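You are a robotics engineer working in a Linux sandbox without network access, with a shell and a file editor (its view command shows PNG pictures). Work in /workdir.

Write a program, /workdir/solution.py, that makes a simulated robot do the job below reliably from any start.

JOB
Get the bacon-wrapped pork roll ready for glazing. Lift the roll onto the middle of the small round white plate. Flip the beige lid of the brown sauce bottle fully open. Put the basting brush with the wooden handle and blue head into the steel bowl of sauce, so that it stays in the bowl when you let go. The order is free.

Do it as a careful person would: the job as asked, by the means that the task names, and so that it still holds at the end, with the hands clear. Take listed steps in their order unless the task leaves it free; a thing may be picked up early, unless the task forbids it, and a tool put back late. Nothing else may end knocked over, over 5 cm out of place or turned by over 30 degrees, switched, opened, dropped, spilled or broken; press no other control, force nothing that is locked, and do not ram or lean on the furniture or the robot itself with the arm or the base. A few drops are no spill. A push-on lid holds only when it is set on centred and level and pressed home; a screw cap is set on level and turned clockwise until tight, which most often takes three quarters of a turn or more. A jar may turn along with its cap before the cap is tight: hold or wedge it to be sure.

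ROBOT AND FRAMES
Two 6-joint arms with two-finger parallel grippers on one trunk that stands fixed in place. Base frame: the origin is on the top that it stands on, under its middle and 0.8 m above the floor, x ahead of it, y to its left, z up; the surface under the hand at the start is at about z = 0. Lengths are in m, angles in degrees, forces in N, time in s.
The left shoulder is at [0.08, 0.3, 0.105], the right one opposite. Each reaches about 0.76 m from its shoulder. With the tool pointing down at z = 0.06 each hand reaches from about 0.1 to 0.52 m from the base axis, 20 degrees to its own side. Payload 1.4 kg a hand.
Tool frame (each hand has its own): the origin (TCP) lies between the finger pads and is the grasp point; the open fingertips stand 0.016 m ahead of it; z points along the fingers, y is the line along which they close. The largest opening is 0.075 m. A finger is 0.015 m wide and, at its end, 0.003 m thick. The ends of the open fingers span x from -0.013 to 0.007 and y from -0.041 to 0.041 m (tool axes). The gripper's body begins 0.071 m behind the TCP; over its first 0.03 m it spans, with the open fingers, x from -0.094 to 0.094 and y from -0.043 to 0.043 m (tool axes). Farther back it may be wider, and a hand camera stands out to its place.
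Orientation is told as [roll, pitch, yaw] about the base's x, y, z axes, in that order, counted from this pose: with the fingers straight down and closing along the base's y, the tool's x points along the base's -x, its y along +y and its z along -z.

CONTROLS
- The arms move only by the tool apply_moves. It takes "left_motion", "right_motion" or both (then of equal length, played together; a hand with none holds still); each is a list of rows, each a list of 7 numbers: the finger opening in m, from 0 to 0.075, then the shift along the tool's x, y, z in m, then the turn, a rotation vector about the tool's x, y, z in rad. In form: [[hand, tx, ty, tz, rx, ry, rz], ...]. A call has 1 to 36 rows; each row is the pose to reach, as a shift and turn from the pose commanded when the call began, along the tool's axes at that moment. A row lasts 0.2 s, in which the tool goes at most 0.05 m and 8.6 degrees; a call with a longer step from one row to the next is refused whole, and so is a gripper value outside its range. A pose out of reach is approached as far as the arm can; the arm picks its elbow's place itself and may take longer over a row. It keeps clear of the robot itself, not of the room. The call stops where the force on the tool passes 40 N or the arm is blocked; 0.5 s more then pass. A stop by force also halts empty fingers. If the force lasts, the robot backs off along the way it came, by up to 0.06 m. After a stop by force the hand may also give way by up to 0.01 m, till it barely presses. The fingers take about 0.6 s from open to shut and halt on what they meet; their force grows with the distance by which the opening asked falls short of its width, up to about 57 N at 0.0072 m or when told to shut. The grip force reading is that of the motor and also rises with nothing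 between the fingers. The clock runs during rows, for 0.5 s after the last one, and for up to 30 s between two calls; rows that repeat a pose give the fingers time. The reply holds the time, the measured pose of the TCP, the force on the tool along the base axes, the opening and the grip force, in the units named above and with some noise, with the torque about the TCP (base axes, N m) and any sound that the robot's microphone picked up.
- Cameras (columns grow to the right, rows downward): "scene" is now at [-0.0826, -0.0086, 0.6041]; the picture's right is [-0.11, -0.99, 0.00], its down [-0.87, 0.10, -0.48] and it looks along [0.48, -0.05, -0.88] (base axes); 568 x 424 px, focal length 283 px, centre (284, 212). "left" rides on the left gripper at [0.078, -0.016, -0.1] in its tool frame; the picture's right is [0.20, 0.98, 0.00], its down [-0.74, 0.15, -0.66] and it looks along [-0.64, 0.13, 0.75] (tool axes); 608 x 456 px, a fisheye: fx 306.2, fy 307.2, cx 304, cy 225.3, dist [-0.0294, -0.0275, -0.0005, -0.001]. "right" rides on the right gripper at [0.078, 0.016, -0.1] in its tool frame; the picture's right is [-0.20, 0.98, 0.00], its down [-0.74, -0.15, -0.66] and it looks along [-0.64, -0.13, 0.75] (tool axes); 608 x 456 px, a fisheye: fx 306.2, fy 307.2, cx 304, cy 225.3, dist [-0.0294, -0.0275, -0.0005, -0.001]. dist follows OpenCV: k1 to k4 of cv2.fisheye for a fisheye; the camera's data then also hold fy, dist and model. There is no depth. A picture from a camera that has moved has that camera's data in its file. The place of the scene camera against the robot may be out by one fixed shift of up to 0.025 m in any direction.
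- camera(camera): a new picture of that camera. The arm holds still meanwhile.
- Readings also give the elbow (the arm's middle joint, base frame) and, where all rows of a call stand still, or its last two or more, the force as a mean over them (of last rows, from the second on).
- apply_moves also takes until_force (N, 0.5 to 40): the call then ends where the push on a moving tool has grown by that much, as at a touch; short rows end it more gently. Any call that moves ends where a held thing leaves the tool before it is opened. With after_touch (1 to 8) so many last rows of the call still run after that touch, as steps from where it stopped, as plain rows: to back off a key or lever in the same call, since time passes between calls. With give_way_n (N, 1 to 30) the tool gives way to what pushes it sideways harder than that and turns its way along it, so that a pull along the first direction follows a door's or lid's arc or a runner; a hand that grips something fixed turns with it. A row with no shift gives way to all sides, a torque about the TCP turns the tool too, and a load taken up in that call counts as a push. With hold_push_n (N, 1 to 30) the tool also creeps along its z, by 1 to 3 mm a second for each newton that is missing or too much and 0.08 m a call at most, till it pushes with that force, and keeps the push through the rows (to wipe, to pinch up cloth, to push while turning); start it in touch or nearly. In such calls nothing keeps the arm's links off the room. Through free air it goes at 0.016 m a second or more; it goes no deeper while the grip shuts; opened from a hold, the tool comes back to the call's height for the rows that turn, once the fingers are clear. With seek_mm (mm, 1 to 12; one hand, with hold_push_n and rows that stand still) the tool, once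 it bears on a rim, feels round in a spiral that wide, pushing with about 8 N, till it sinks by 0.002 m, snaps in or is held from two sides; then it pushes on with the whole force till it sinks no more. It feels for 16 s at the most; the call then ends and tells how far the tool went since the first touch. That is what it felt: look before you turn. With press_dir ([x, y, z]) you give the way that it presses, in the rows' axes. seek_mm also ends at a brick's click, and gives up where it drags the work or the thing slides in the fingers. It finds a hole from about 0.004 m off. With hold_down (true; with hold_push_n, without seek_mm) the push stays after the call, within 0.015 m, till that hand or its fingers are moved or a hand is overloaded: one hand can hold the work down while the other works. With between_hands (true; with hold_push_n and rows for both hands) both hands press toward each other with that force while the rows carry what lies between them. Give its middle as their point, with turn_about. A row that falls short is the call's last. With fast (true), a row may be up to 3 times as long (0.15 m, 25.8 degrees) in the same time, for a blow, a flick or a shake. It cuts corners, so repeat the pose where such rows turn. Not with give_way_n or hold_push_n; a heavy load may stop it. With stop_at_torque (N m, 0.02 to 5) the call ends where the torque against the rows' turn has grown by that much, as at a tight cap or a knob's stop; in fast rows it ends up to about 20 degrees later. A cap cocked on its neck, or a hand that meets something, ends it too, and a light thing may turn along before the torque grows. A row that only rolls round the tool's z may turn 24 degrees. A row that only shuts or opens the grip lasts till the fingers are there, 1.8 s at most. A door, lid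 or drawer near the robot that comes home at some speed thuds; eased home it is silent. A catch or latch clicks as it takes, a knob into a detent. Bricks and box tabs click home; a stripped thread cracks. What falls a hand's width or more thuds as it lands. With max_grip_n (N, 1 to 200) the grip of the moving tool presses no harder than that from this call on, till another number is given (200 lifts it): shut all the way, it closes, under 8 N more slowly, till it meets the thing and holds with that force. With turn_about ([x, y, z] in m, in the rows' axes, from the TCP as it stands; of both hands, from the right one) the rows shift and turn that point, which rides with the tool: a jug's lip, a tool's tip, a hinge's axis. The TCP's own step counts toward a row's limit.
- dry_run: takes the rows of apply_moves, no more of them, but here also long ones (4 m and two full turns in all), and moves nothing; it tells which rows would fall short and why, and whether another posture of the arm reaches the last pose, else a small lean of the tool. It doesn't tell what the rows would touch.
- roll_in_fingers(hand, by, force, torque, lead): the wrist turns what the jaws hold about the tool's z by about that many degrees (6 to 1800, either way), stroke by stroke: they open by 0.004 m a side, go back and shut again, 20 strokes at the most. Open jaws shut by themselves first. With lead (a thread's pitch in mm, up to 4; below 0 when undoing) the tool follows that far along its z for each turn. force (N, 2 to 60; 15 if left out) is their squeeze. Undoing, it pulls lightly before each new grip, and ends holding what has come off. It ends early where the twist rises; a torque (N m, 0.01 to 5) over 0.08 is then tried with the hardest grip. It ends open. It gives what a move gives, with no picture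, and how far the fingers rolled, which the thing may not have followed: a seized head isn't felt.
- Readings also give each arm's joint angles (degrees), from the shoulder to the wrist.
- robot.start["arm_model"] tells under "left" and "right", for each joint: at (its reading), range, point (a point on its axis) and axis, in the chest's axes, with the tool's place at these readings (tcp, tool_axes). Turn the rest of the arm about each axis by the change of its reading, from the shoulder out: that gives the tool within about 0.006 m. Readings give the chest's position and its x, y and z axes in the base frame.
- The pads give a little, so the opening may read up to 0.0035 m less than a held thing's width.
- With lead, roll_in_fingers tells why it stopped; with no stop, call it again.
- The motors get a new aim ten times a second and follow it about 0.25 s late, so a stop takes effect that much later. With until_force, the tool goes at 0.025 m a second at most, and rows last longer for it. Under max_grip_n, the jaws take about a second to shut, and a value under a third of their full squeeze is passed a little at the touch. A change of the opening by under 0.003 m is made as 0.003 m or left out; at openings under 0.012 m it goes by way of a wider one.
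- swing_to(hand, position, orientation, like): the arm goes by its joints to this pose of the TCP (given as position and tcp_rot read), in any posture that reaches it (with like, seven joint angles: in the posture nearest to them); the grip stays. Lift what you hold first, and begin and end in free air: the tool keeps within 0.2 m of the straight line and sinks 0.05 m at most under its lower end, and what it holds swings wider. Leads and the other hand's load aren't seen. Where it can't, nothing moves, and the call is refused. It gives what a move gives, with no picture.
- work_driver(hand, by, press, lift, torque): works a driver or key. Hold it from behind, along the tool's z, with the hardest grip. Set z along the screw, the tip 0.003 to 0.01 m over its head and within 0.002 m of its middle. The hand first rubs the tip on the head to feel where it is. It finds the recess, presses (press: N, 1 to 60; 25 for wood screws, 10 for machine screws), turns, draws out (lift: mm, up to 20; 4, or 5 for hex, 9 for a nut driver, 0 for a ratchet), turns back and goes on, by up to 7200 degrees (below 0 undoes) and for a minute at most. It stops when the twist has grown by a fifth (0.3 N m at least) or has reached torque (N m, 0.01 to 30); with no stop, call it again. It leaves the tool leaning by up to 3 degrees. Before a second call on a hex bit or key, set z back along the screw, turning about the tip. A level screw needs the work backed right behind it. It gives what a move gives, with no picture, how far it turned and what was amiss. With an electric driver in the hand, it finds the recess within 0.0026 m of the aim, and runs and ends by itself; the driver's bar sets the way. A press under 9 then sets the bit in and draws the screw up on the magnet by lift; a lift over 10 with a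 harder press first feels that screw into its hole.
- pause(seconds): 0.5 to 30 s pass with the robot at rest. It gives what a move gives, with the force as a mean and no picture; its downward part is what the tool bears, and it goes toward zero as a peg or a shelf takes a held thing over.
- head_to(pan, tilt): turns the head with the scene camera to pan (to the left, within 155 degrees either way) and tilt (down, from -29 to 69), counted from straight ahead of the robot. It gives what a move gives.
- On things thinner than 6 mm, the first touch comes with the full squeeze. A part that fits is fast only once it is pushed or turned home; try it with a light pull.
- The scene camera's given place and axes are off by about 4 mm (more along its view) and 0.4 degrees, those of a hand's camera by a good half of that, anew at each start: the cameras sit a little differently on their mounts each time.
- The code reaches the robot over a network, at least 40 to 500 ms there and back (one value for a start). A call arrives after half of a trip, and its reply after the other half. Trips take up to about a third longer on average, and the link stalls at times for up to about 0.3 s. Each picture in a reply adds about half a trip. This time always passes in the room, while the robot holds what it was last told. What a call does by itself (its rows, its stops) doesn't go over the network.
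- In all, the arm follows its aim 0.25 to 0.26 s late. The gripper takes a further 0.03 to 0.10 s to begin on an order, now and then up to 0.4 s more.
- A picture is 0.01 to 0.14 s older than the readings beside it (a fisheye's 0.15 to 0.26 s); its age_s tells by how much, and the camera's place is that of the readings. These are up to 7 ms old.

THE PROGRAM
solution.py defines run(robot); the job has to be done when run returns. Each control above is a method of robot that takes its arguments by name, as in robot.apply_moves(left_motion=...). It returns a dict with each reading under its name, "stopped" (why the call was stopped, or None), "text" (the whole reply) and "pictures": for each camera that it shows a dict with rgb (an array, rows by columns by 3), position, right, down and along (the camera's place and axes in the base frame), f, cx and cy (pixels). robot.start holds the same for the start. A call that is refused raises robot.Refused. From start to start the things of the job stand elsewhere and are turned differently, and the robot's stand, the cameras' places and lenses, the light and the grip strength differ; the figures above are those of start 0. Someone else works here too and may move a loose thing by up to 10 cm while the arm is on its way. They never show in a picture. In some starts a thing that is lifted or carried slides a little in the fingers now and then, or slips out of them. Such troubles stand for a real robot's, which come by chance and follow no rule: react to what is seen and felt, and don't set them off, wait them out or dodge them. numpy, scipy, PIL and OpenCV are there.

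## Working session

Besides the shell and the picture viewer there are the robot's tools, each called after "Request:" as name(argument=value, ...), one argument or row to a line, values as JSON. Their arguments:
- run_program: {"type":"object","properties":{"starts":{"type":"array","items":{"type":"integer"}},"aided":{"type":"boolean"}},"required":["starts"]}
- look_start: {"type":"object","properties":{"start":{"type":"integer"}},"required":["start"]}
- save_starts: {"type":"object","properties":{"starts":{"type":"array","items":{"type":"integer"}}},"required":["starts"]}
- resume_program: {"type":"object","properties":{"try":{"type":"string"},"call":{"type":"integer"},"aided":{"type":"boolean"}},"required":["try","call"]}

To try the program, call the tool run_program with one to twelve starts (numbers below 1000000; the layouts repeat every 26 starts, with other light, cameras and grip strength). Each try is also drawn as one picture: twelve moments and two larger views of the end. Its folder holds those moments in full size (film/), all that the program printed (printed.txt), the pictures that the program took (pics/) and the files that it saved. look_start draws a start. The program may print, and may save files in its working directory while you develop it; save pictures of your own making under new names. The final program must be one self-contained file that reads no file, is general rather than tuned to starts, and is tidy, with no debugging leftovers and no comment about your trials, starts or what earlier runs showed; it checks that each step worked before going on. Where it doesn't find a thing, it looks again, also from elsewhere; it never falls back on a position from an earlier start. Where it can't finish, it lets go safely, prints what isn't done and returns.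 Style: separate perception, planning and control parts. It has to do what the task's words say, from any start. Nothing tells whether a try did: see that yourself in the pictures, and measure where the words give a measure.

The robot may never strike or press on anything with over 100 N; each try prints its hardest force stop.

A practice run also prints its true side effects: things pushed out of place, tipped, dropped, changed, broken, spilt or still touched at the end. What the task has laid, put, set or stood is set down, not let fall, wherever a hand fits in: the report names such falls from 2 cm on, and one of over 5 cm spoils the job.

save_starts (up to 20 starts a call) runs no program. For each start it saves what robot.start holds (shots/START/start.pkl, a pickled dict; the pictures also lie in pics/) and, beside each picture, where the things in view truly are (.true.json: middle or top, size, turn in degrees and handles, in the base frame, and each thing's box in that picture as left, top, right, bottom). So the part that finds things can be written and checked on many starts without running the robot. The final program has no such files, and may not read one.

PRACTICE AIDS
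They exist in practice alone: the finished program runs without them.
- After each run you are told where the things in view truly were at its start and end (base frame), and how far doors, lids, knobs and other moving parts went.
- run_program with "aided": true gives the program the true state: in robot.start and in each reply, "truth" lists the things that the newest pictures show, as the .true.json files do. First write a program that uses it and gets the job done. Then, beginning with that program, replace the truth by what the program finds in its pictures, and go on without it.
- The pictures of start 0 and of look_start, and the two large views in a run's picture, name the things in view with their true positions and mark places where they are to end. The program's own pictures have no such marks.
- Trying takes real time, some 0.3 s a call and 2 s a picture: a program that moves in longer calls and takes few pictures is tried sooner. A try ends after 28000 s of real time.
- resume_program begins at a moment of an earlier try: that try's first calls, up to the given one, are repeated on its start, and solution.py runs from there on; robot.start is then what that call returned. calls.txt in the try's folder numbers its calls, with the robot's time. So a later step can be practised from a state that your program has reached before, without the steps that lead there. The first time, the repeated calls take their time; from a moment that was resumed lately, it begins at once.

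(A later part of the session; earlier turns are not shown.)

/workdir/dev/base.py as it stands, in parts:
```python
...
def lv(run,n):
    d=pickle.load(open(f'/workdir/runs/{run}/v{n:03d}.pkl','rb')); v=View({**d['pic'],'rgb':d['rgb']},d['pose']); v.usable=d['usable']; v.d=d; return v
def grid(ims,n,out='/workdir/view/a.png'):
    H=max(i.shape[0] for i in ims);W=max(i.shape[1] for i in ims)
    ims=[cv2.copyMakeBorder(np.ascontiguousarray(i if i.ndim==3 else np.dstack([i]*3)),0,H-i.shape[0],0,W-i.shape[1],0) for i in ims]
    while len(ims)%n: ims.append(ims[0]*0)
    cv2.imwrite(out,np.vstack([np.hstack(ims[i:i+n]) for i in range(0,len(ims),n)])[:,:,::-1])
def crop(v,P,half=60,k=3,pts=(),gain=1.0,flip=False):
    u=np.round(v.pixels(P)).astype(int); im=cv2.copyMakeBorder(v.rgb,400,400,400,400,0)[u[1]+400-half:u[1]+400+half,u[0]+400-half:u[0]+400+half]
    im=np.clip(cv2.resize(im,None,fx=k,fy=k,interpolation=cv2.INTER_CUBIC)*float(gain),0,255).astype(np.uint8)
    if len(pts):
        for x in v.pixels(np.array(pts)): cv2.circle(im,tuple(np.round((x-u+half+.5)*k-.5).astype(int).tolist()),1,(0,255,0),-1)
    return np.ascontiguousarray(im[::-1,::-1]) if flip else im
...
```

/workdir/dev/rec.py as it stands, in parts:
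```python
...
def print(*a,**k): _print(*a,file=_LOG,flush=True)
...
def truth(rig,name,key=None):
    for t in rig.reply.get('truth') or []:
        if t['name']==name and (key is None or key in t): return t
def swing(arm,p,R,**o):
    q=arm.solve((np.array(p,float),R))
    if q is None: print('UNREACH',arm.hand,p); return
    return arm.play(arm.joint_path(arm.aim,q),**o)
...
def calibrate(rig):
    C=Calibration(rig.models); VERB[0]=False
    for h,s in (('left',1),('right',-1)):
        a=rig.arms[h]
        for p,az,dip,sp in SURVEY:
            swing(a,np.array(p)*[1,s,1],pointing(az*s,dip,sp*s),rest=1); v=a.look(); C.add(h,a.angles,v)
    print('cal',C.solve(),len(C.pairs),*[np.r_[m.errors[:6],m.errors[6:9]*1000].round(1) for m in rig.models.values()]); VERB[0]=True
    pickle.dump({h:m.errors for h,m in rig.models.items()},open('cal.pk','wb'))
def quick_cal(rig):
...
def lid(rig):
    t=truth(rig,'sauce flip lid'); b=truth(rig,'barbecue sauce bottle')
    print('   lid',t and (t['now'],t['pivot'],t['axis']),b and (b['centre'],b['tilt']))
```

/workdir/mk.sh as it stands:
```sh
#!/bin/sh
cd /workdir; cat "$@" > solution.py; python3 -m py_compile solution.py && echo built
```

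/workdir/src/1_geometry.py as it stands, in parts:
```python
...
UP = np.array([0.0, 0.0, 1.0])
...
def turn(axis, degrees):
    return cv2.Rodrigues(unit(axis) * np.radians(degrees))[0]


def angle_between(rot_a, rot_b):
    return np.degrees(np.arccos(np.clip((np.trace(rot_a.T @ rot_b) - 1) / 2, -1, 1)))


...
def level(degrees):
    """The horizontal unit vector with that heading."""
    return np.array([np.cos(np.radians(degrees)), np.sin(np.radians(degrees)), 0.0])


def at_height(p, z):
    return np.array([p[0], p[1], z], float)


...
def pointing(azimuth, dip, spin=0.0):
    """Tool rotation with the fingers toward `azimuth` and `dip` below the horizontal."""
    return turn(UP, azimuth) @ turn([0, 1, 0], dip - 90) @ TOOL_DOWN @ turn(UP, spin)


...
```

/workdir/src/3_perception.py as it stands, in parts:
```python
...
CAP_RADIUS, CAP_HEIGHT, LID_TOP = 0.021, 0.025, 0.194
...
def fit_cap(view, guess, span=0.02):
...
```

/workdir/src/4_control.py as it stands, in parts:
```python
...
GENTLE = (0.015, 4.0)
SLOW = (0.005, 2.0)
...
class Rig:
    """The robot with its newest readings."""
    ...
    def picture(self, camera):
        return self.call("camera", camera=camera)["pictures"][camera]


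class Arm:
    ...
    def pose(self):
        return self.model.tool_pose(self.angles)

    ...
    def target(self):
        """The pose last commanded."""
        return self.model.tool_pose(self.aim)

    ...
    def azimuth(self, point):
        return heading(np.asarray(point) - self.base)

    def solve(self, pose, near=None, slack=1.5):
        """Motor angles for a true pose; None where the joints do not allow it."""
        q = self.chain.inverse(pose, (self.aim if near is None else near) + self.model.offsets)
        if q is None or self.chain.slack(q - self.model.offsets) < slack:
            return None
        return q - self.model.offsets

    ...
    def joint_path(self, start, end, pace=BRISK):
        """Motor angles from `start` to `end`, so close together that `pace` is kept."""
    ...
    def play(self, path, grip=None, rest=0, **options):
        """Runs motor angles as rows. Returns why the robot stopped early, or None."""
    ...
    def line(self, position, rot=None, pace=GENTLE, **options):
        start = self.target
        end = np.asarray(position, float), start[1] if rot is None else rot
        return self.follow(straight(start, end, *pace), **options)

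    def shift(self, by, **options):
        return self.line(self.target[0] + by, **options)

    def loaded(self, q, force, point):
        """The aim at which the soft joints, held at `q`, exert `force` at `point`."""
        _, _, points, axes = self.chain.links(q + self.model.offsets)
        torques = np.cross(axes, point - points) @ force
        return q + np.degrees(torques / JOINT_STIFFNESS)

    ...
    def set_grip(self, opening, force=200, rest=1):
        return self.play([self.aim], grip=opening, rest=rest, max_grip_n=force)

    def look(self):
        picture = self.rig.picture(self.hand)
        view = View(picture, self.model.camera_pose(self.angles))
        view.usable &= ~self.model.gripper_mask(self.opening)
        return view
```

View /workdir/view/a.png

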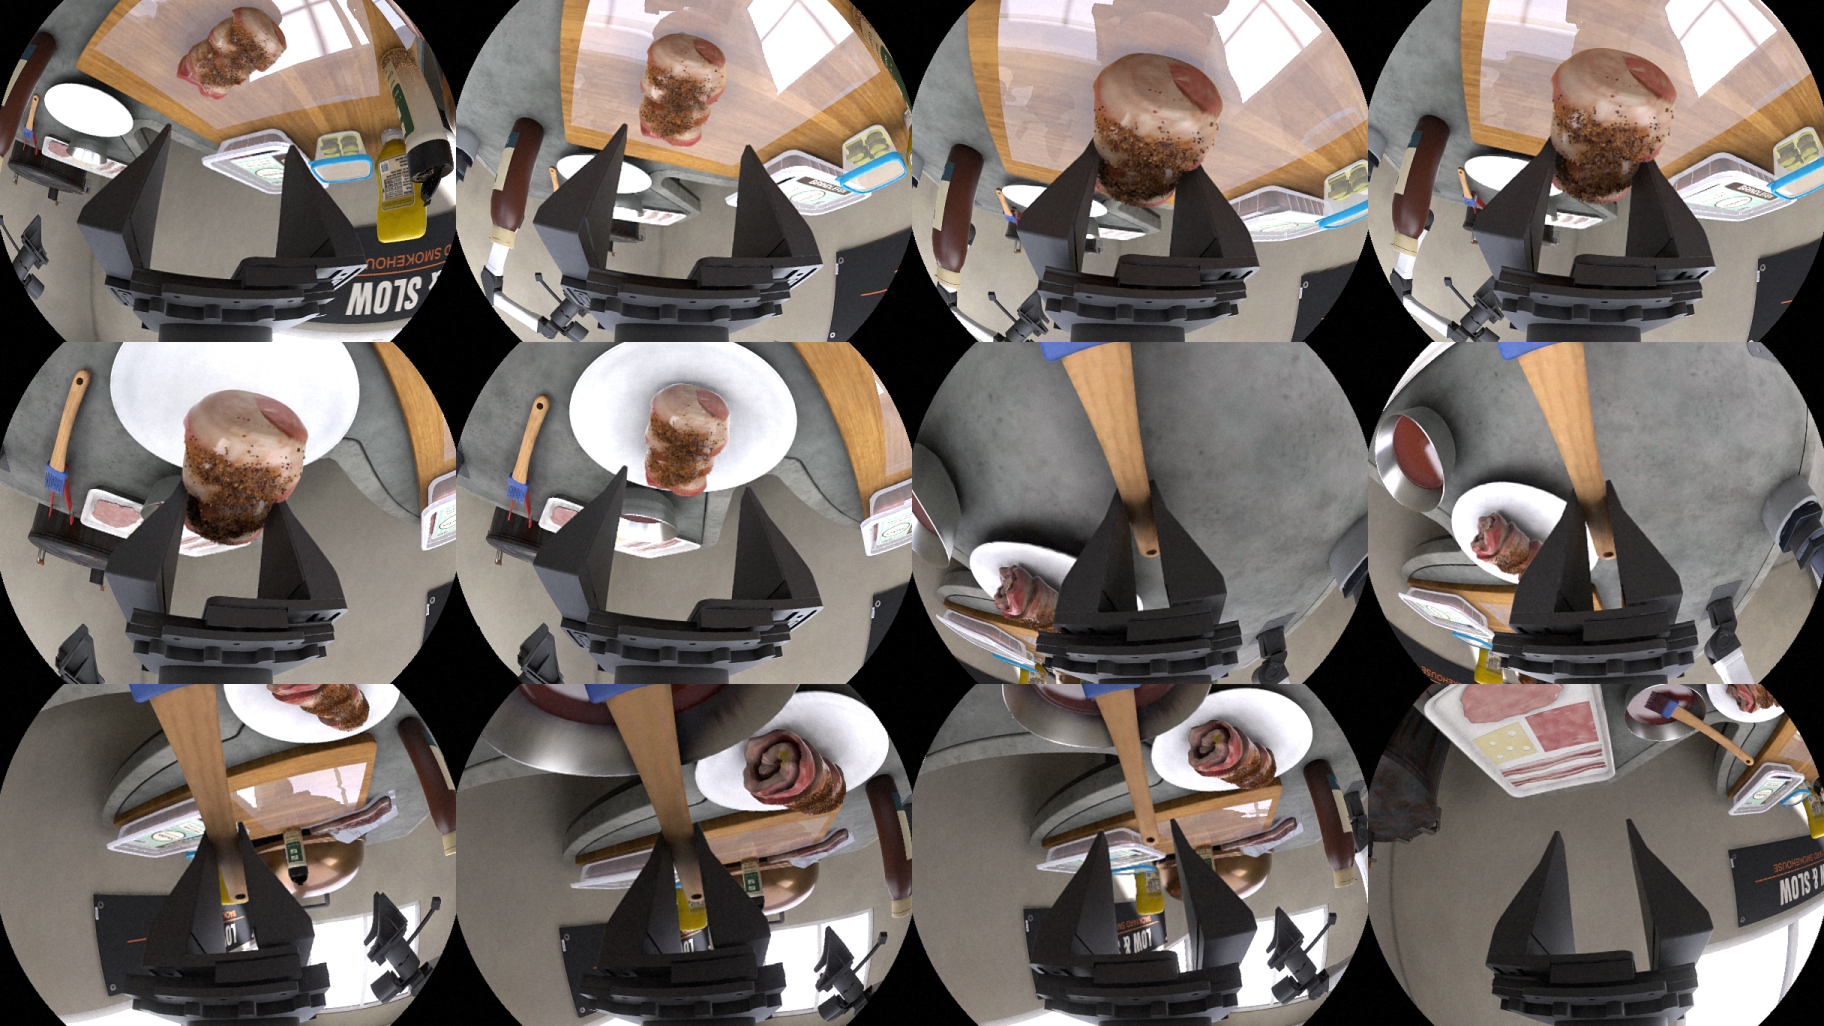

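```bash
cd /workdir && cat > dev/e8.py <<'EOF'
def tp(rig,name,*keys):
    t=truth(rig,name); print('   ',t and {k:t[k] for k in t if k not in('name','box','size')}); return t
def capfit(arm,g,span=.02):
    p,s,vis=fit_cap(arm.look(),g,span); print('   cap',p,round(s,2),round(vis,2)); return p
def run(robot):
    B=np.array(truth(type('x',(),{'reply':robot.start}),'sauce flip lid')['centre'])*[1,1,0]+[.001,0,LID_TOP]
    rig=Rig(robot); quick_cal(rig); L,R=rig.arms['left'],rig.arms['right']; VERB[0]=False
    dR=np.array([-.015,-.005,-.003]); BR='pastry brush'
    t=dict(handles=[[.253,-.133,.015]],yaw=-92)
    for h in (.16,.08):
        g=np.array(t['handles'][0])+dR
        swing(R,at_height(g,h),pointing(t['yaw']+180,75 if h>.1 else 90),grip=.045,rest=1)
        R.look(); t=truth(rig,BR)
    g=np.array(t['handles'][0])+dR; rot=pointing(t['yaw']+180,90)
    R.line(at_height(g,.05),rot); R.line(at_height(g,.0145),rest=1)
    R.set_grip(0,25,3); R.shift([0,0,.08],rest=1); R.look(); t=tp(rig,BR)
    bowl=np.array([.44,-.185,0])+dR
    def inhand():
        R.look(); t=truth(rig,BR); p,rot=R.pose; d=np.array(t['centre'])-t['handles'][0]; s=np.sign(d[2])
        d=turn(np.cross(level(t['yaw']),UP),t['tilt']*s)@level(t['yaw'])
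        tip=np.array(t['centre'])+dR+d*.103; return rot.T@(tip-p),rot.T@d
    tipT,dT=inhand(); AZ=70
    rot=pointing(AZ,90+np.degrees(np.arctan2(dT[2],dT[0]))-31)
    at=lambda r,z:bowl-level(AZ)*r+[0,0,z]-rot@tipT
    swing(R,at(.0,.09),rot,rest=1)
    for r in (.026,.018,.010,.002):
        tipT,dT=inhand(); rot=pointing(AZ,90+np.degrees(np.arctan2(dT[2],dT[0]))-np.degrees(np.arctan2(.05,.06+r)))
        R.line(at(r,.02),rot); R.line(at(r,.011),rot,rest=1); R.look(); print(r); tp(rig,BR)
        R.set_grip(.03,200,8); R.look(); t=tp(rig,BR)
        if t['tilt']<20: break
        R.set_grip(0,25,3)
    R.set_grip(.04,200,2); R.shift(-R.target[1][:,2]*.06,rest=3); R.look(); tp(rig,BR)
    swing(R,[.33,-.3,.24],pointing(0,55),rest=3)
    rot=pointing(-80,5)
    swing(L,B+[0,0,.02]+level(-70)*-.07,pointing(-65,35),rest=1); c=capfit(L,B)
    G=lambda c:c-[0,0,.069]+rot[:,2]*.003
    L.line(G(c)-rot[:,2]*.055,rot,rest=1)
    L.line(G(c),rest=1)
    L.set_grip(0,30,3); lid(rig); qL=L.angles; pL=L.pose[0]
    rot=max((pointing(70,2,sp) for sp in (90,-90)),key=lambda r:r[0,0])
    P=lambda c:c+[-.0255,.006,-.011]-rot@[.001,0,.016]
    swing(R,P(B)-rot[:,2]*.06+[0,0,.04],rot,grip=0.0,rest=1,max_grip_n=15); c=capfit(R,B)
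    R.line(P(c)-rot[:,2]*.035,rest=1); c=capfit(R,c,.006)
    R.line(P(c),rest=1); lid(rig); VERB[0]=True
    q=R.solve((P(c)+[0,0,.003],rot)); tip=P(c)+rot@[.001,0,.016]
    L.play(L.joint_path(L.aim,L.loaded(qL,-UP*6,pL),GENTLE))
    for f in (3,5,6,7,8,9,10,12,14,17):
        R.play(R.joint_path(R.aim,R.loaded(q,np.array([1.5+.1*f,0,f]),tip),SLOW),rest=1); R.look(); lid(rig); print(f,'     L',((L.pose[0]-pL)*1000).round(1),'R',((R.pose[0]-P(c))*1000).round(1),angle_between(R.pose[1],rot).round(1))
        if truth(rig,'sauce flip lid')['now']>10: break
    L.play(L.joint_path(L.aim,qL,GENTLE))
    hinge=c+[.021,0,-.007]; T=lambda a,r:hinge+[-r*np.cos(np.radians(a)),.003,r*np.sin(np.radians(a))]-rot@[.001,0,.016]
    R.line(T(12,.056),rot); R.line(T(12,.044),rot,rest=1); R.look(); lid(rig)
    for a in (30,50,70,90,110,125,135,145,155,165):
        R.line(T(a,.036),rot,pace=SLOW,rest=1); R.look(); print(a); lid(rig)
    R.line(T(110,.04),rot); R.line(T(90,.06),rot,rest=1); R.look(); lid(rig)
    R.shift(-rot[:,2]*.05,rest=1); R.look()
    L.set_grip(.075,200,2); L.shift(-L.target[1][:,2]*.055,rest=1); L.look(); lid(rig)
    R.line(P(c)-rot[:,2]*.04+[.03,0,0],rest=1); R.look()
    R.line(P(c)-rot[:,2]*.04+[.03,0,.02],pointing(90,10,-90) if pointing(90,10,-90)[0,0]>0 else pointing(90,10,90),rest=1); R.look()
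EOF
./mk.sh src/[1234]_*.py dev/rec.py dev/e8.py
```

```text
built
```

Request:
run_program(
  starts=[0],
  aided=true,
)

```text
start 0: the program crashed; ended at 33 s after 28 calls; force stops 0; side effects: none; picture: runs/013_start0/film.png
truly, at the start (base frame, m): bacon-wrapped pork roll middle [0.438, 0.284, 0.043]; side plate top [0.38, -0.02, 0.006], turned -90.0 degrees; sauce flip lid middle [0.239, 0.1, 0.191], turned to -0.0 degrees (shut 0.0, open 150.0); pastry brush middle [0.251, -0.171, 0.022], turned -92.0 degrees; steel sauce bowl middle [0.44, -0.185, 0.026], turned -90.0 degrees; clear zip bag middle [0.466, 0.287, 0.02], its own corners [[0.355, 0.435, 0.02], [0.329, 0.163, 0.02], [0.578, 0.139, 0.02], [0.604, 0.411, 0.02]], 100% lying open; pounded pork cutlet middle [0.376, -0.386, 0.007]; ham slice middle [0.487, -0.337, 0.003], its own corners [[0.437, -0.287, 0.003], [0.437, -0.387, 0.003], [0.537, -0.387, 0.003], [0.537, -0.287, 0.003]], 100% lying open; white prep tray middle [0.485, -0.39, 0.008], turned -90.0 degrees; tongs middle [0.268, -0.386, 0.015], turned -90.0 degrees; slab of sliced bacon middle [0.354, 0.474, 0.026]; shaker flap middle [0.539, 0.442, 0.167], turned to 62.0 degrees (shut 0.0, open 130.0); black sifter cap middle [0.542, 0.448, 0.145], turned -90.0 degrees; barbecue rub shaker middle [0.542, 0.448, 0.086], turned -90.0 degrees; Swiss cheese slice middle [0.487, -0.445, 0.003], its own corners [[0.442, -0.4, 0.003], [0.442, -0.49, 0.003], [0.532, -0.49, 0.003], [0.532, -0.4, 0.003]], 100% lying open; bamboo cutting board middle [0.59, 0.287, 0.01], turned -92.0 degrees
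truly, at the end (base frame, m): bacon-wrapped pork roll middle [0.438, 0.284, 0.043]; side plate top [0.38, -0.02, 0.006], turned -90.0 degrees; sauce flip lid middle [0.239, 0.1, 0.191], turned to -0.0 degrees (shut 0.0, open 150.0); pastry brush middle [0.465, -0.116, 0.05], turned -109.0 degrees; steel sauce bowl middle [0.44, -0.185, 0.026], turned -91.0 degrees; side plate middle [0.38, -0.02, 0.01], turned -90.0 degrees; clear zip bag middle [0.466, 0.287, 0.02], its own corners [[0.355, 0.435, 0.02], [0.329, 0.163, 0.02], [0.578, 0.139, 0.02], [0.604, 0.411, 0.02]], 100% lying open; shaker flap middle [0.539, 0.442, 0.167], turned to 62.0 degrees (shut 0.0, open 130.0); ham slice middle [0.487, -0.337, 0.003], its own corners [[0.437, -0.287, 0.003], [0.437, -0.387, 0.003], [0.537, -0.387, 0.003], [0.537, -0.287, 0.003]], 100% lying open; barbecue sauce bottle middle [0.24, 0.1, 0.093], turned -90.0 degrees; black sifter cap middle [0.542, 0.448, 0.145], turned -90.0 degrees; slab of sliced bacon middle [0.354, 0.474, 0.026]; bacon wrapper middle [0.346, 0.498, 0.018], its own corners [[0.187, 0.54, 0.023], [0.229, 0.368, 0.0], [0.525, 0.465, 0.02], [0.382, 0.596, 0.07]], 99% lying open; barbecue rub shaker middle [0.542, 0.448, 0.086], turned -90.0 degrees; white prep tray middle [0.485, -0.39, 0.008], turned -90.0 degrees; bacon rasher middle [0.57, -0.39, 0.003], its own corners [[0.551, -0.283, 0.003], [0.552, -0.493, 0.003], [0.581, -0.497, 0.003], [0.584, -0.287, 0.003]], 100% lying open
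truly, parts that move: sauce flip lid turns from 0 (shut) to 150 (open) degrees: -0 at the start, -0 to -0 on the way, -0 at the end; shaker flap turns from 0 (shut) to 130 (open) degrees: 62 at the start, 62 to 62 on the way, 62 at the end
Traceback (most recent call last):
  File "solution.py", line 694, in run
    R.line(at(r,.02),rot); R.line(at(r,.011),rot,rest=1); R.look(); print(r); tp(rig,BR)
    ~~~~~~^^^^^^^^^^^^^^^
  File "solution.py", line 593, in line
    return self.follow(straight(start, end, *pace), **options)
           ~~~~~~~~~~~^^^^^^^^^^^^^^^^^^^^^^^^^^^^^^^^^^^^^^^^
  File "solution.py", line 587, in follow
    raise Trouble(f"the {self.hand} arm cannot reach along its path")
<run_path>.Trouble: the right arm cannot reach along its path
```

```bash
cd /workdir && tail -n +3 runs/013_start0/log.txt | sed "s/'//g; s/corners.*top_z//; s/foot_top_z//; s/, handles.*//; s/ w 0.0 .*//"
```

```text
    {centre: [0.252, -0.172, 0.1], yaw: -93.0, tilt: 11, : [0.076, 0.124]
0.026
    {centre: [0.463, -0.125, 0.064], yaw: -110.0, tilt: 30, : [0.006, 0.121]
    {centre: [0.461, -0.127, 0.061], yaw: -109.0, tilt: 25, : [0.011, 0.11]
0.018
    {centre: [0.464, -0.121, 0.067], yaw: -110.0, tilt: 32, : [0.007, 0.126]
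    {centre: [0.465, -0.116, 0.05], yaw: -109.0, tilt: 27, : [-0.001, 0.102]
```

```bash
cd /workdir && python3 - <<'EOF'
s=open('dev/e8.py').read()
a=s.index("    dR=np.array"); b=s.index("    rot=pointing(-80,5)")
open('dev/e9.py','w').write(s[:a]+s[b:])
EOF
./mk.sh src/[1234]_*.py dev/rec.py dev/e9.py
```

```text
built
```

Request:
run_program(
  starts=[0],
  aided=true,
)

```text
start 0: the program ran to its end; ended at 57 s after 59 calls; force stops 0; side effects: none; picture: runs/014_start0/film.png
truly, at the start (base frame, m): bacon-wrapped pork roll middle [0.438, 0.284, 0.043]; side plate top [0.38, -0.02, 0.006], turned -90.0 degrees; sauce flip lid middle [0.239, 0.1, 0.191], turned to -0.0 degrees (shut 0.0, open 150.0); pastry brush middle [0.251, -0.171, 0.022], turned -92.0 degrees; steel sauce bowl middle [0.44, -0.185, 0.026], turned -90.0 degrees; clear zip bag middle [0.466, 0.287, 0.02], its own corners [[0.355, 0.435, 0.02], [0.329, 0.163, 0.02], [0.578, 0.139, 0.02], [0.604, 0.411, 0.02]], 100% lying open; pounded pork cutlet middle [0.376, -0.386, 0.007]; ham slice middle [0.487, -0.337, 0.003], its own corners [[0.437, -0.287, 0.003], [0.437, -0.387, 0.003], [0.537, -0.387, 0.003], [0.537, -0.287, 0.003]], 100% lying open; white prep tray middle [0.485, -0.39, 0.008], turned -90.0 degrees; tongs middle [0.268, -0.386, 0.015], turned -90.0 degrees; slab of sliced bacon middle [0.354, 0.474, 0.026]; shaker flap middle [0.539, 0.442, 0.167], turned to 62.0 degrees (shut 0.0, open 130.0); black sifter cap middle [0.542, 0.448, 0.145], turned -90.0 degrees; barbecue rub shaker middle [0.542, 0.448, 0.086], turned -90.0 degrees; Swiss cheese slice middle [0.487, -0.445, 0.003], its own corners [[0.442, -0.4, 0.003], [0.442, -0.49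, 0.003], [0.532, -0.49, 0.003], [0.532, -0.4, 0.003]], 100% lying open; bamboo cutting board middle [0.59, 0.287, 0.01], turned -92.0 degrees
truly, at the end (base frame, m): bacon-wrapped pork roll middle [0.438, 0.284, 0.043]; side plate top [0.38, -0.02, 0.006], turned -90.0 degrees; sauce flip lid middle [0.281, 0.101, 0.195], turned to 150.0 degrees (shut 0.0, open 150.0); pastry brush middle [0.251, -0.171, 0.022], turned -92.0 degrees; steel sauce bowl middle [0.44, -0.185, 0.026], turned -90.0 degrees; barbecue sauce bottle middle [0.24, 0.101, 0.093], turned -89.0 degrees; side plate middle [0.38, -0.02, 0.01], turned -90.0 degrees; clear zip bag middle [0.466, 0.287, 0.02], its own corners [[0.355, 0.435, 0.02], [0.329, 0.163, 0.02], [0.578, 0.139, 0.02], [0.604, 0.411, 0.02]], 100% lying open; slab of sliced bacon middle [0.354, 0.474, 0.026]; bacon wrapper middle [0.346, 0.498, 0.018], its own corners [[0.187, 0.54, 0.023], [0.229, 0.368, 0.0], [0.525, 0.465, 0.02], [0.382, 0.596, 0.07]], 99% lying open; bamboo cutting board middle [0.59, 0.287, 0.01], turned -92.0 degrees; shaker flap middle [0.539, 0.442, 0.167], turned to 62.0 degrees (shut 0.0, open 130.0); black sifter cap middle [0.542, 0.448, 0.145], turned -90.0 degrees; barbecue rub shaker middle [0.542, 0.448, 0.086], turned -90.0 degrees
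truly, parts that move: sauce flip lid turns from 0 (shut) to 150 (open) degrees: -0 at the start, -0 to 150 on the way, 150 at the end; shaker flap turns from 0 (shut) to 130 (open) degrees: 62 at the start, 62 to 62 on the way, 62 at the end
```

```bash
cd /workdir && tail -n +3 runs/014_start0/log.txt | sed "s/'//g; s/ w 0.0 .*//; s/\[0.2[56][0-9]*, 0.*\]) (/ /"
```

```text
   cap [0.2286 0.0972 0.1926] 0.9 1.0
   lid (-0.0,  [0.24, 0.1, 0.093], 0)
   cap [0.2254 0.0945 0.191 ] 0.94 1.0
   cap [0.225  0.0932 0.1913] 0.93 1.0
   lid (-0.0,  [0.24, 0.1, 0.093], 0)
l t22.4 aim [0.2262 0.0963 0.1127] err [ 2.6 -1.4 10. ] F [-0.2 -1.1  5.4] w 0.061 29.0 
r t24.0 aim [0.1973 0.0827 0.1957] err [ -2.3   1.  -11.9] F [-1.2 -2.6 -1.8]
   lid (0.4,  [0.24, 0.1, 0.093], 0)
3      L [-0.2  0.5 -0.7] R [ 1.9 -0.8  2.9] 0.8
r t25.3 aim [0.1978 0.0826 0.2035] err [ -2.6   1.3 -18.6] F [ 0.3 -1.1 -2.5]
   lid (0.6,  [0.24, 0.1, 0.093], 0)
5      L [-0.2  0.4 -0.3] R [ 2.1 -0.7  4. ] 0.9
r t26.3 aim [0.198  0.0824 0.2074] err [ -2.2   1.4 -21.6] F [ 0.  -1.7 -7.5]
   lid (0.8,  [0.24, 0.1, 0.093], 0)
6      L [-0.2  0.4 -0.3] R [ 2.8 -0.7  4.9] 0.9
r t27.4 aim [0.1983 0.0822 0.2113] err [ -2.6   1.5 -24.8] F [-0.3 -0.9 -4.8]
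   lid (1.6,  [0.24, 0.1, 0.093], 0)
7      L [-0.2  0.4 -0.3] R [ 2.6 -0.8  5.6] 0.7
r t28.5 aim [0.1985 0.082  0.2152] err [-1.4  0.6 -6.4] F [ 0.5 -0.5 -1.8]
   lid (28.0,  [0.24, 0.1, 0.093], 0)
8      L [-0.3  0.4 -0.3] R [ 4.1 -1.9 27.9] 5.2
l t29.4 aim [0.2291 0.0944 0.1234] err [0.5 1.1 0. ] F [ 1.2 -2.3  0.4] w 0.061 28.6 
r t30.4 aim [0.1848 0.0815 0.1965] err [0.2 0.5 0.7] F [ 1.8  1.8 -1.4]
r t31.4 aim [0.1966 0.0815 0.194 ] err [ 0.8 -1.4  0.4] F [-0.9 -0.1  0.8]
   lid (29.2,  [0.24, 0.101, 0.093], 0)
r t32.9 aim [0.2084 0.0815 0.2029] err [-0.2 -0.3  0.2] F [-0.6  0.9 -3.1]
30
   lid (36.0,  [0.24, 0.101, 0.093], 0)
r t34.4 aim [0.2164 0.0815 0.2125] err [ 0.1 -0.1 -1.3] F [-0.5  0.5 -2.1]
50
   lid (54.7,  [0.24, 0.101, 0.093], 0)
r t35.9 aim [0.2273 0.0815 0.2187] err [ 0.4 -0.9 -0.6] F [-1.4  0.4 -2.7]
70
   lid (74.6,  [0.24, 0.101, 0.093], 0)
r t37.4 aim [0.2396 0.0815 0.2209] err [-0.5 -0.6  1.8] F [-2.2 -2.  -1.7]
90
   lid (92.3,  [0.24, 0.101, 0.093], 0)
r t38.9 aim [0.2519 0.0815 0.2187] err [-0.3 -0.8 -2.3] F [-1.8 -2.7 -0.1]
110
   lid (114.7,  [0.24, 0.101, 0.093], 0)
r t40.2 aim [0.2602 0.0814 0.2144] err [ 0.1 -0.7 -2.4] F [-1.3 -2.7 -0.2]
125
   lid (131.6,  [0.24, 0.101, 0.093], 0)
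r t41.5 aim [0.265  0.0815 0.2103] err [ 0.1  0.  -1.6] F [-2.3 -1.4  0.5]
135
   lid (140.8,  [0.24, 0.101, 0.093], 0)
r t42.8 aim [0.2691 0.0815 0.2055] err [ 0.7 -0.  -0.2] F [-1.1  1.1  1.3]
145
   lid (148.8,  [0.24, 0.101, 0.093], 0)
r t44.1 aim [0.2722 0.0815 0.2001] err [-1.   0.9  4.1] F [-0.8 -0.1  2.9]
155
   lid (150.0,  [0.24, 0.101, 0.093], 0)
r t45.4 aim [0.2744 0.0815 0.1942] err [-1.8  1.7  9.4] F [-0.5  0.7  2.2]
165
   lid (150.0,  [0.24, 0.101, 0.093], 0)
r t46.7 aim [0.2533 0.0815 0.2225] err [ 0.1  0.3 -0.1] F [ 0.6  0.4 -1.9]
r t47.9 aim [0.2396 0.0815 0.2449] err [ 0.3  0.4 -0. ] F [ 0.1 -1.7 -2.4]
   lid (150.0,  [0.24, 0.101, 0.093], 0)
r t49.6 aim [0.2225 0.0345 0.2466] err [-0.1  1.   1.9] F [0.3 3.1 1.2]
l t51.1 aim [0.2291 0.0944 0.1234] err [0.  0.7 0.2] F [-0.2 -0.3 -2.5] w 0.075 0.1 
l t52.6 aim [0.2195 0.1484 0.1282] err [ 0.5 -0.2 -0.1] F [-1.2 -1.8 -0.9] w 0.075 0.1 
   lid (150.0,  [0.24, 0.101, 0.093], 0)
r t54.5 aim [0.2094 0.0469 0.1823] err [0.1 0.9 0.2] F [ 0.6 -1.3  2.3]
r t56.6 aim [0.2094 0.0469 0.2023] err [ 0.8 -0.1 -0. ] F [ 0.3  1.  -2.3]
```

```bash
cd /workdir && ls runs/014_start0/*.pkl | wc -l; cat > /tmp/v.py <<'EOF'
exec(open('/workdir/dev/base.py').read())
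ims=[]
for n in (2,9,12,16,20,21,23,24):
    v=lv('014_start0',n)
    ims.append(crop(v,np.array([.24,.093,.19]),110,2,gain=1.5))
grid(ims,4)
EOF
python3 /tmp/v.py
```

```text
24
```

View /workdir/view/a.png

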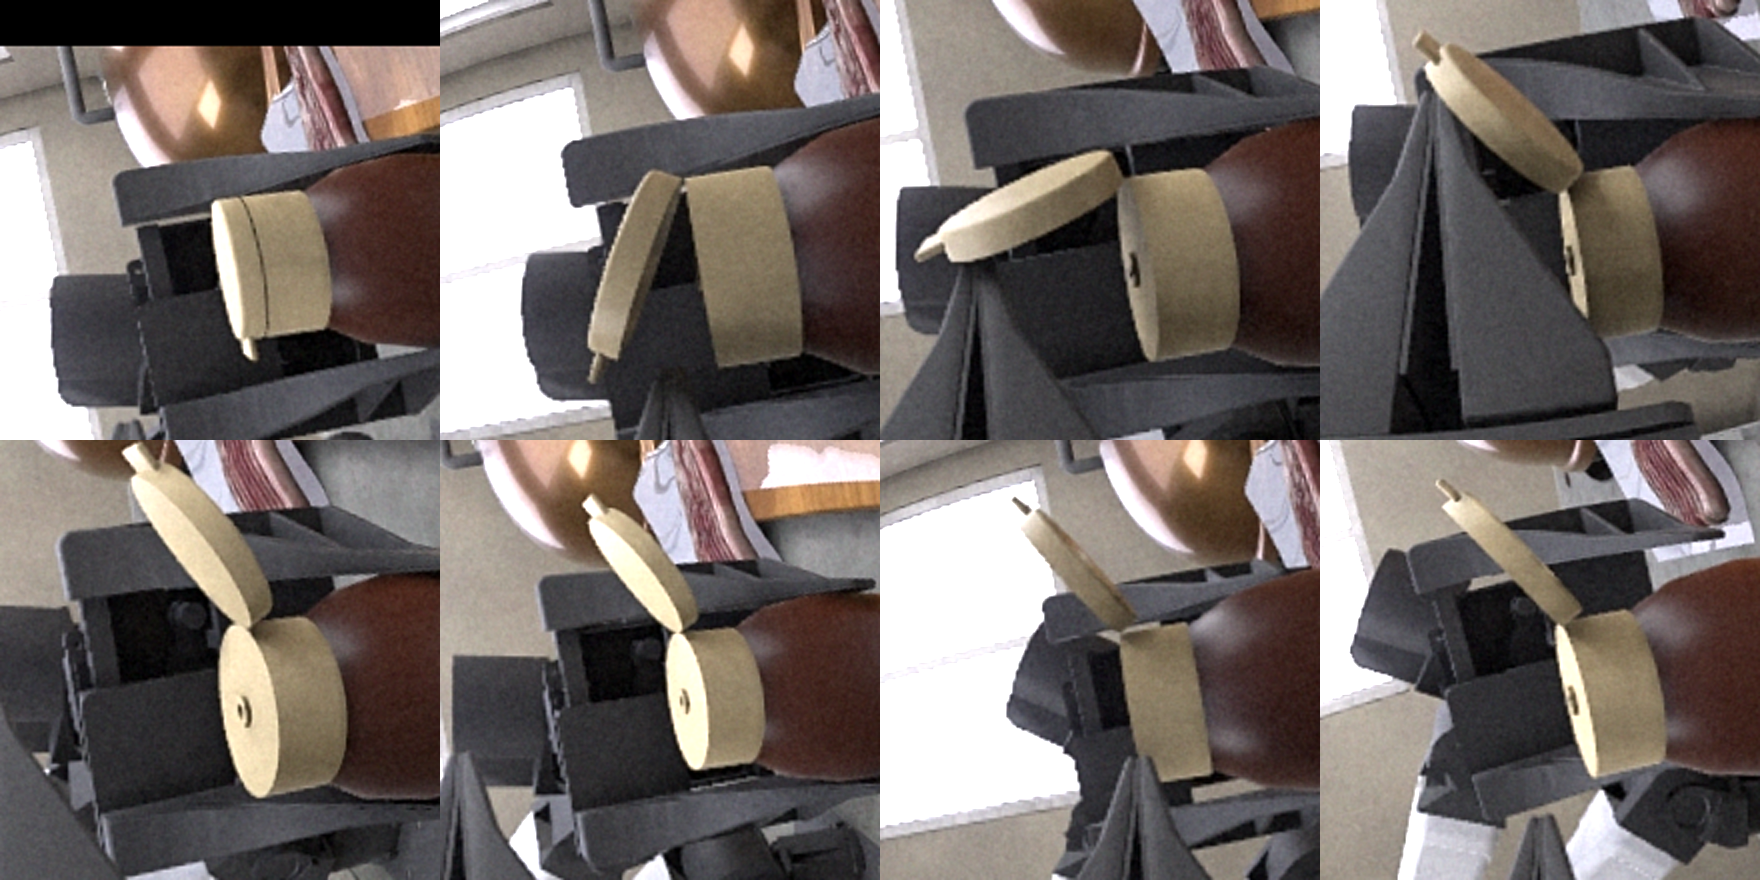

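```bash
cd /workdir && cat > dev/e10.py <<'EOF'
def run(robot):
    rig=Rig(robot); L,R=rig.arms['left'],rig.arms['right']
    T0={t['name']:t for t in robot.start['truth']}
    pickle.dump(robot.start,open('start.pk','wb'))
    calibrate(rig); VERB[0]=False
    pickle.dump({h:m.errors for h,m in rig.models.items()},open('/workdir/cal/%s_%s.pk'%tuple(robot.start['head pan, tilt']),'wb'))
    park=lambda a:swing(a,[.27,.32*(1 if a is L else -1),.26],pointing(0,55),rest=1)
    park(L); park(R)
    pickle.dump((rig.picture('scene'),rig.reply.get('truth')),open('scene.pk','wb'))
    d=np.array([-.008,0,0])
    def see(a,c,rot,back):
        if a.solve((c+d-rot[:,2]*back,rot)) is None: print('no',c,back)
        swing(a,c+d-rot[:,2]*back,rot,rest=1); a.look()
    c=np.array(T0['bacon-wrapped pork roll']['centre'])
    see(L,c,pointing(5,62),.13); see(L,c,pointing(-40,62),.12); see(L,c,pointing(-81,63),.07)
    c=np.array(T0['side plate']['top']); see(L,c,pointing(-55,63),.11)
    swing(L,[.36,.2+c[1]/2,.22],pointing(-30,55)); park(L)
    c=np.array(T0['sauce flip lid']['centre']); see(L,c,pointing(-45,45),.11);see(L,c+[0,0,.02],pointing(-68,35),.07)
    rot=pointing(-80,5); L.line(at_height(c+d,.125)-rot[:,2]*.055,rot,rest=1); L.look()
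    L.line(c+d+[0,0,.02]-pointing(-68,35)[:,2]*.07,pointing(-68,35)); park(L)
    c=np.array(T0['pastry brush']['centre']); see(R,c,pointing(R.azimuth(c)-25,70),.15); see(R,c,pointing(R.azimuth(c)+20,72),.14)
    c=np.array(T0['pastry brush']['handles'][0]); see(R,c,pointing(88,85),.08)
    c=np.array(T0['steel sauce bowl']['centre']); see(R,c,pointing(10,65),.13); see(R,c,pointing(60,80),.10)
    swing(R,[.33,-.3,.24],pointing(0,55))
    c=np.array(T0['sauce flip lid']['centre']); see(R,c,pointing(50,35),.11); park(R)
EOF
./mk.sh src/[1234]_*.py dev/rec.py dev/e10.py
```

```text
built
```

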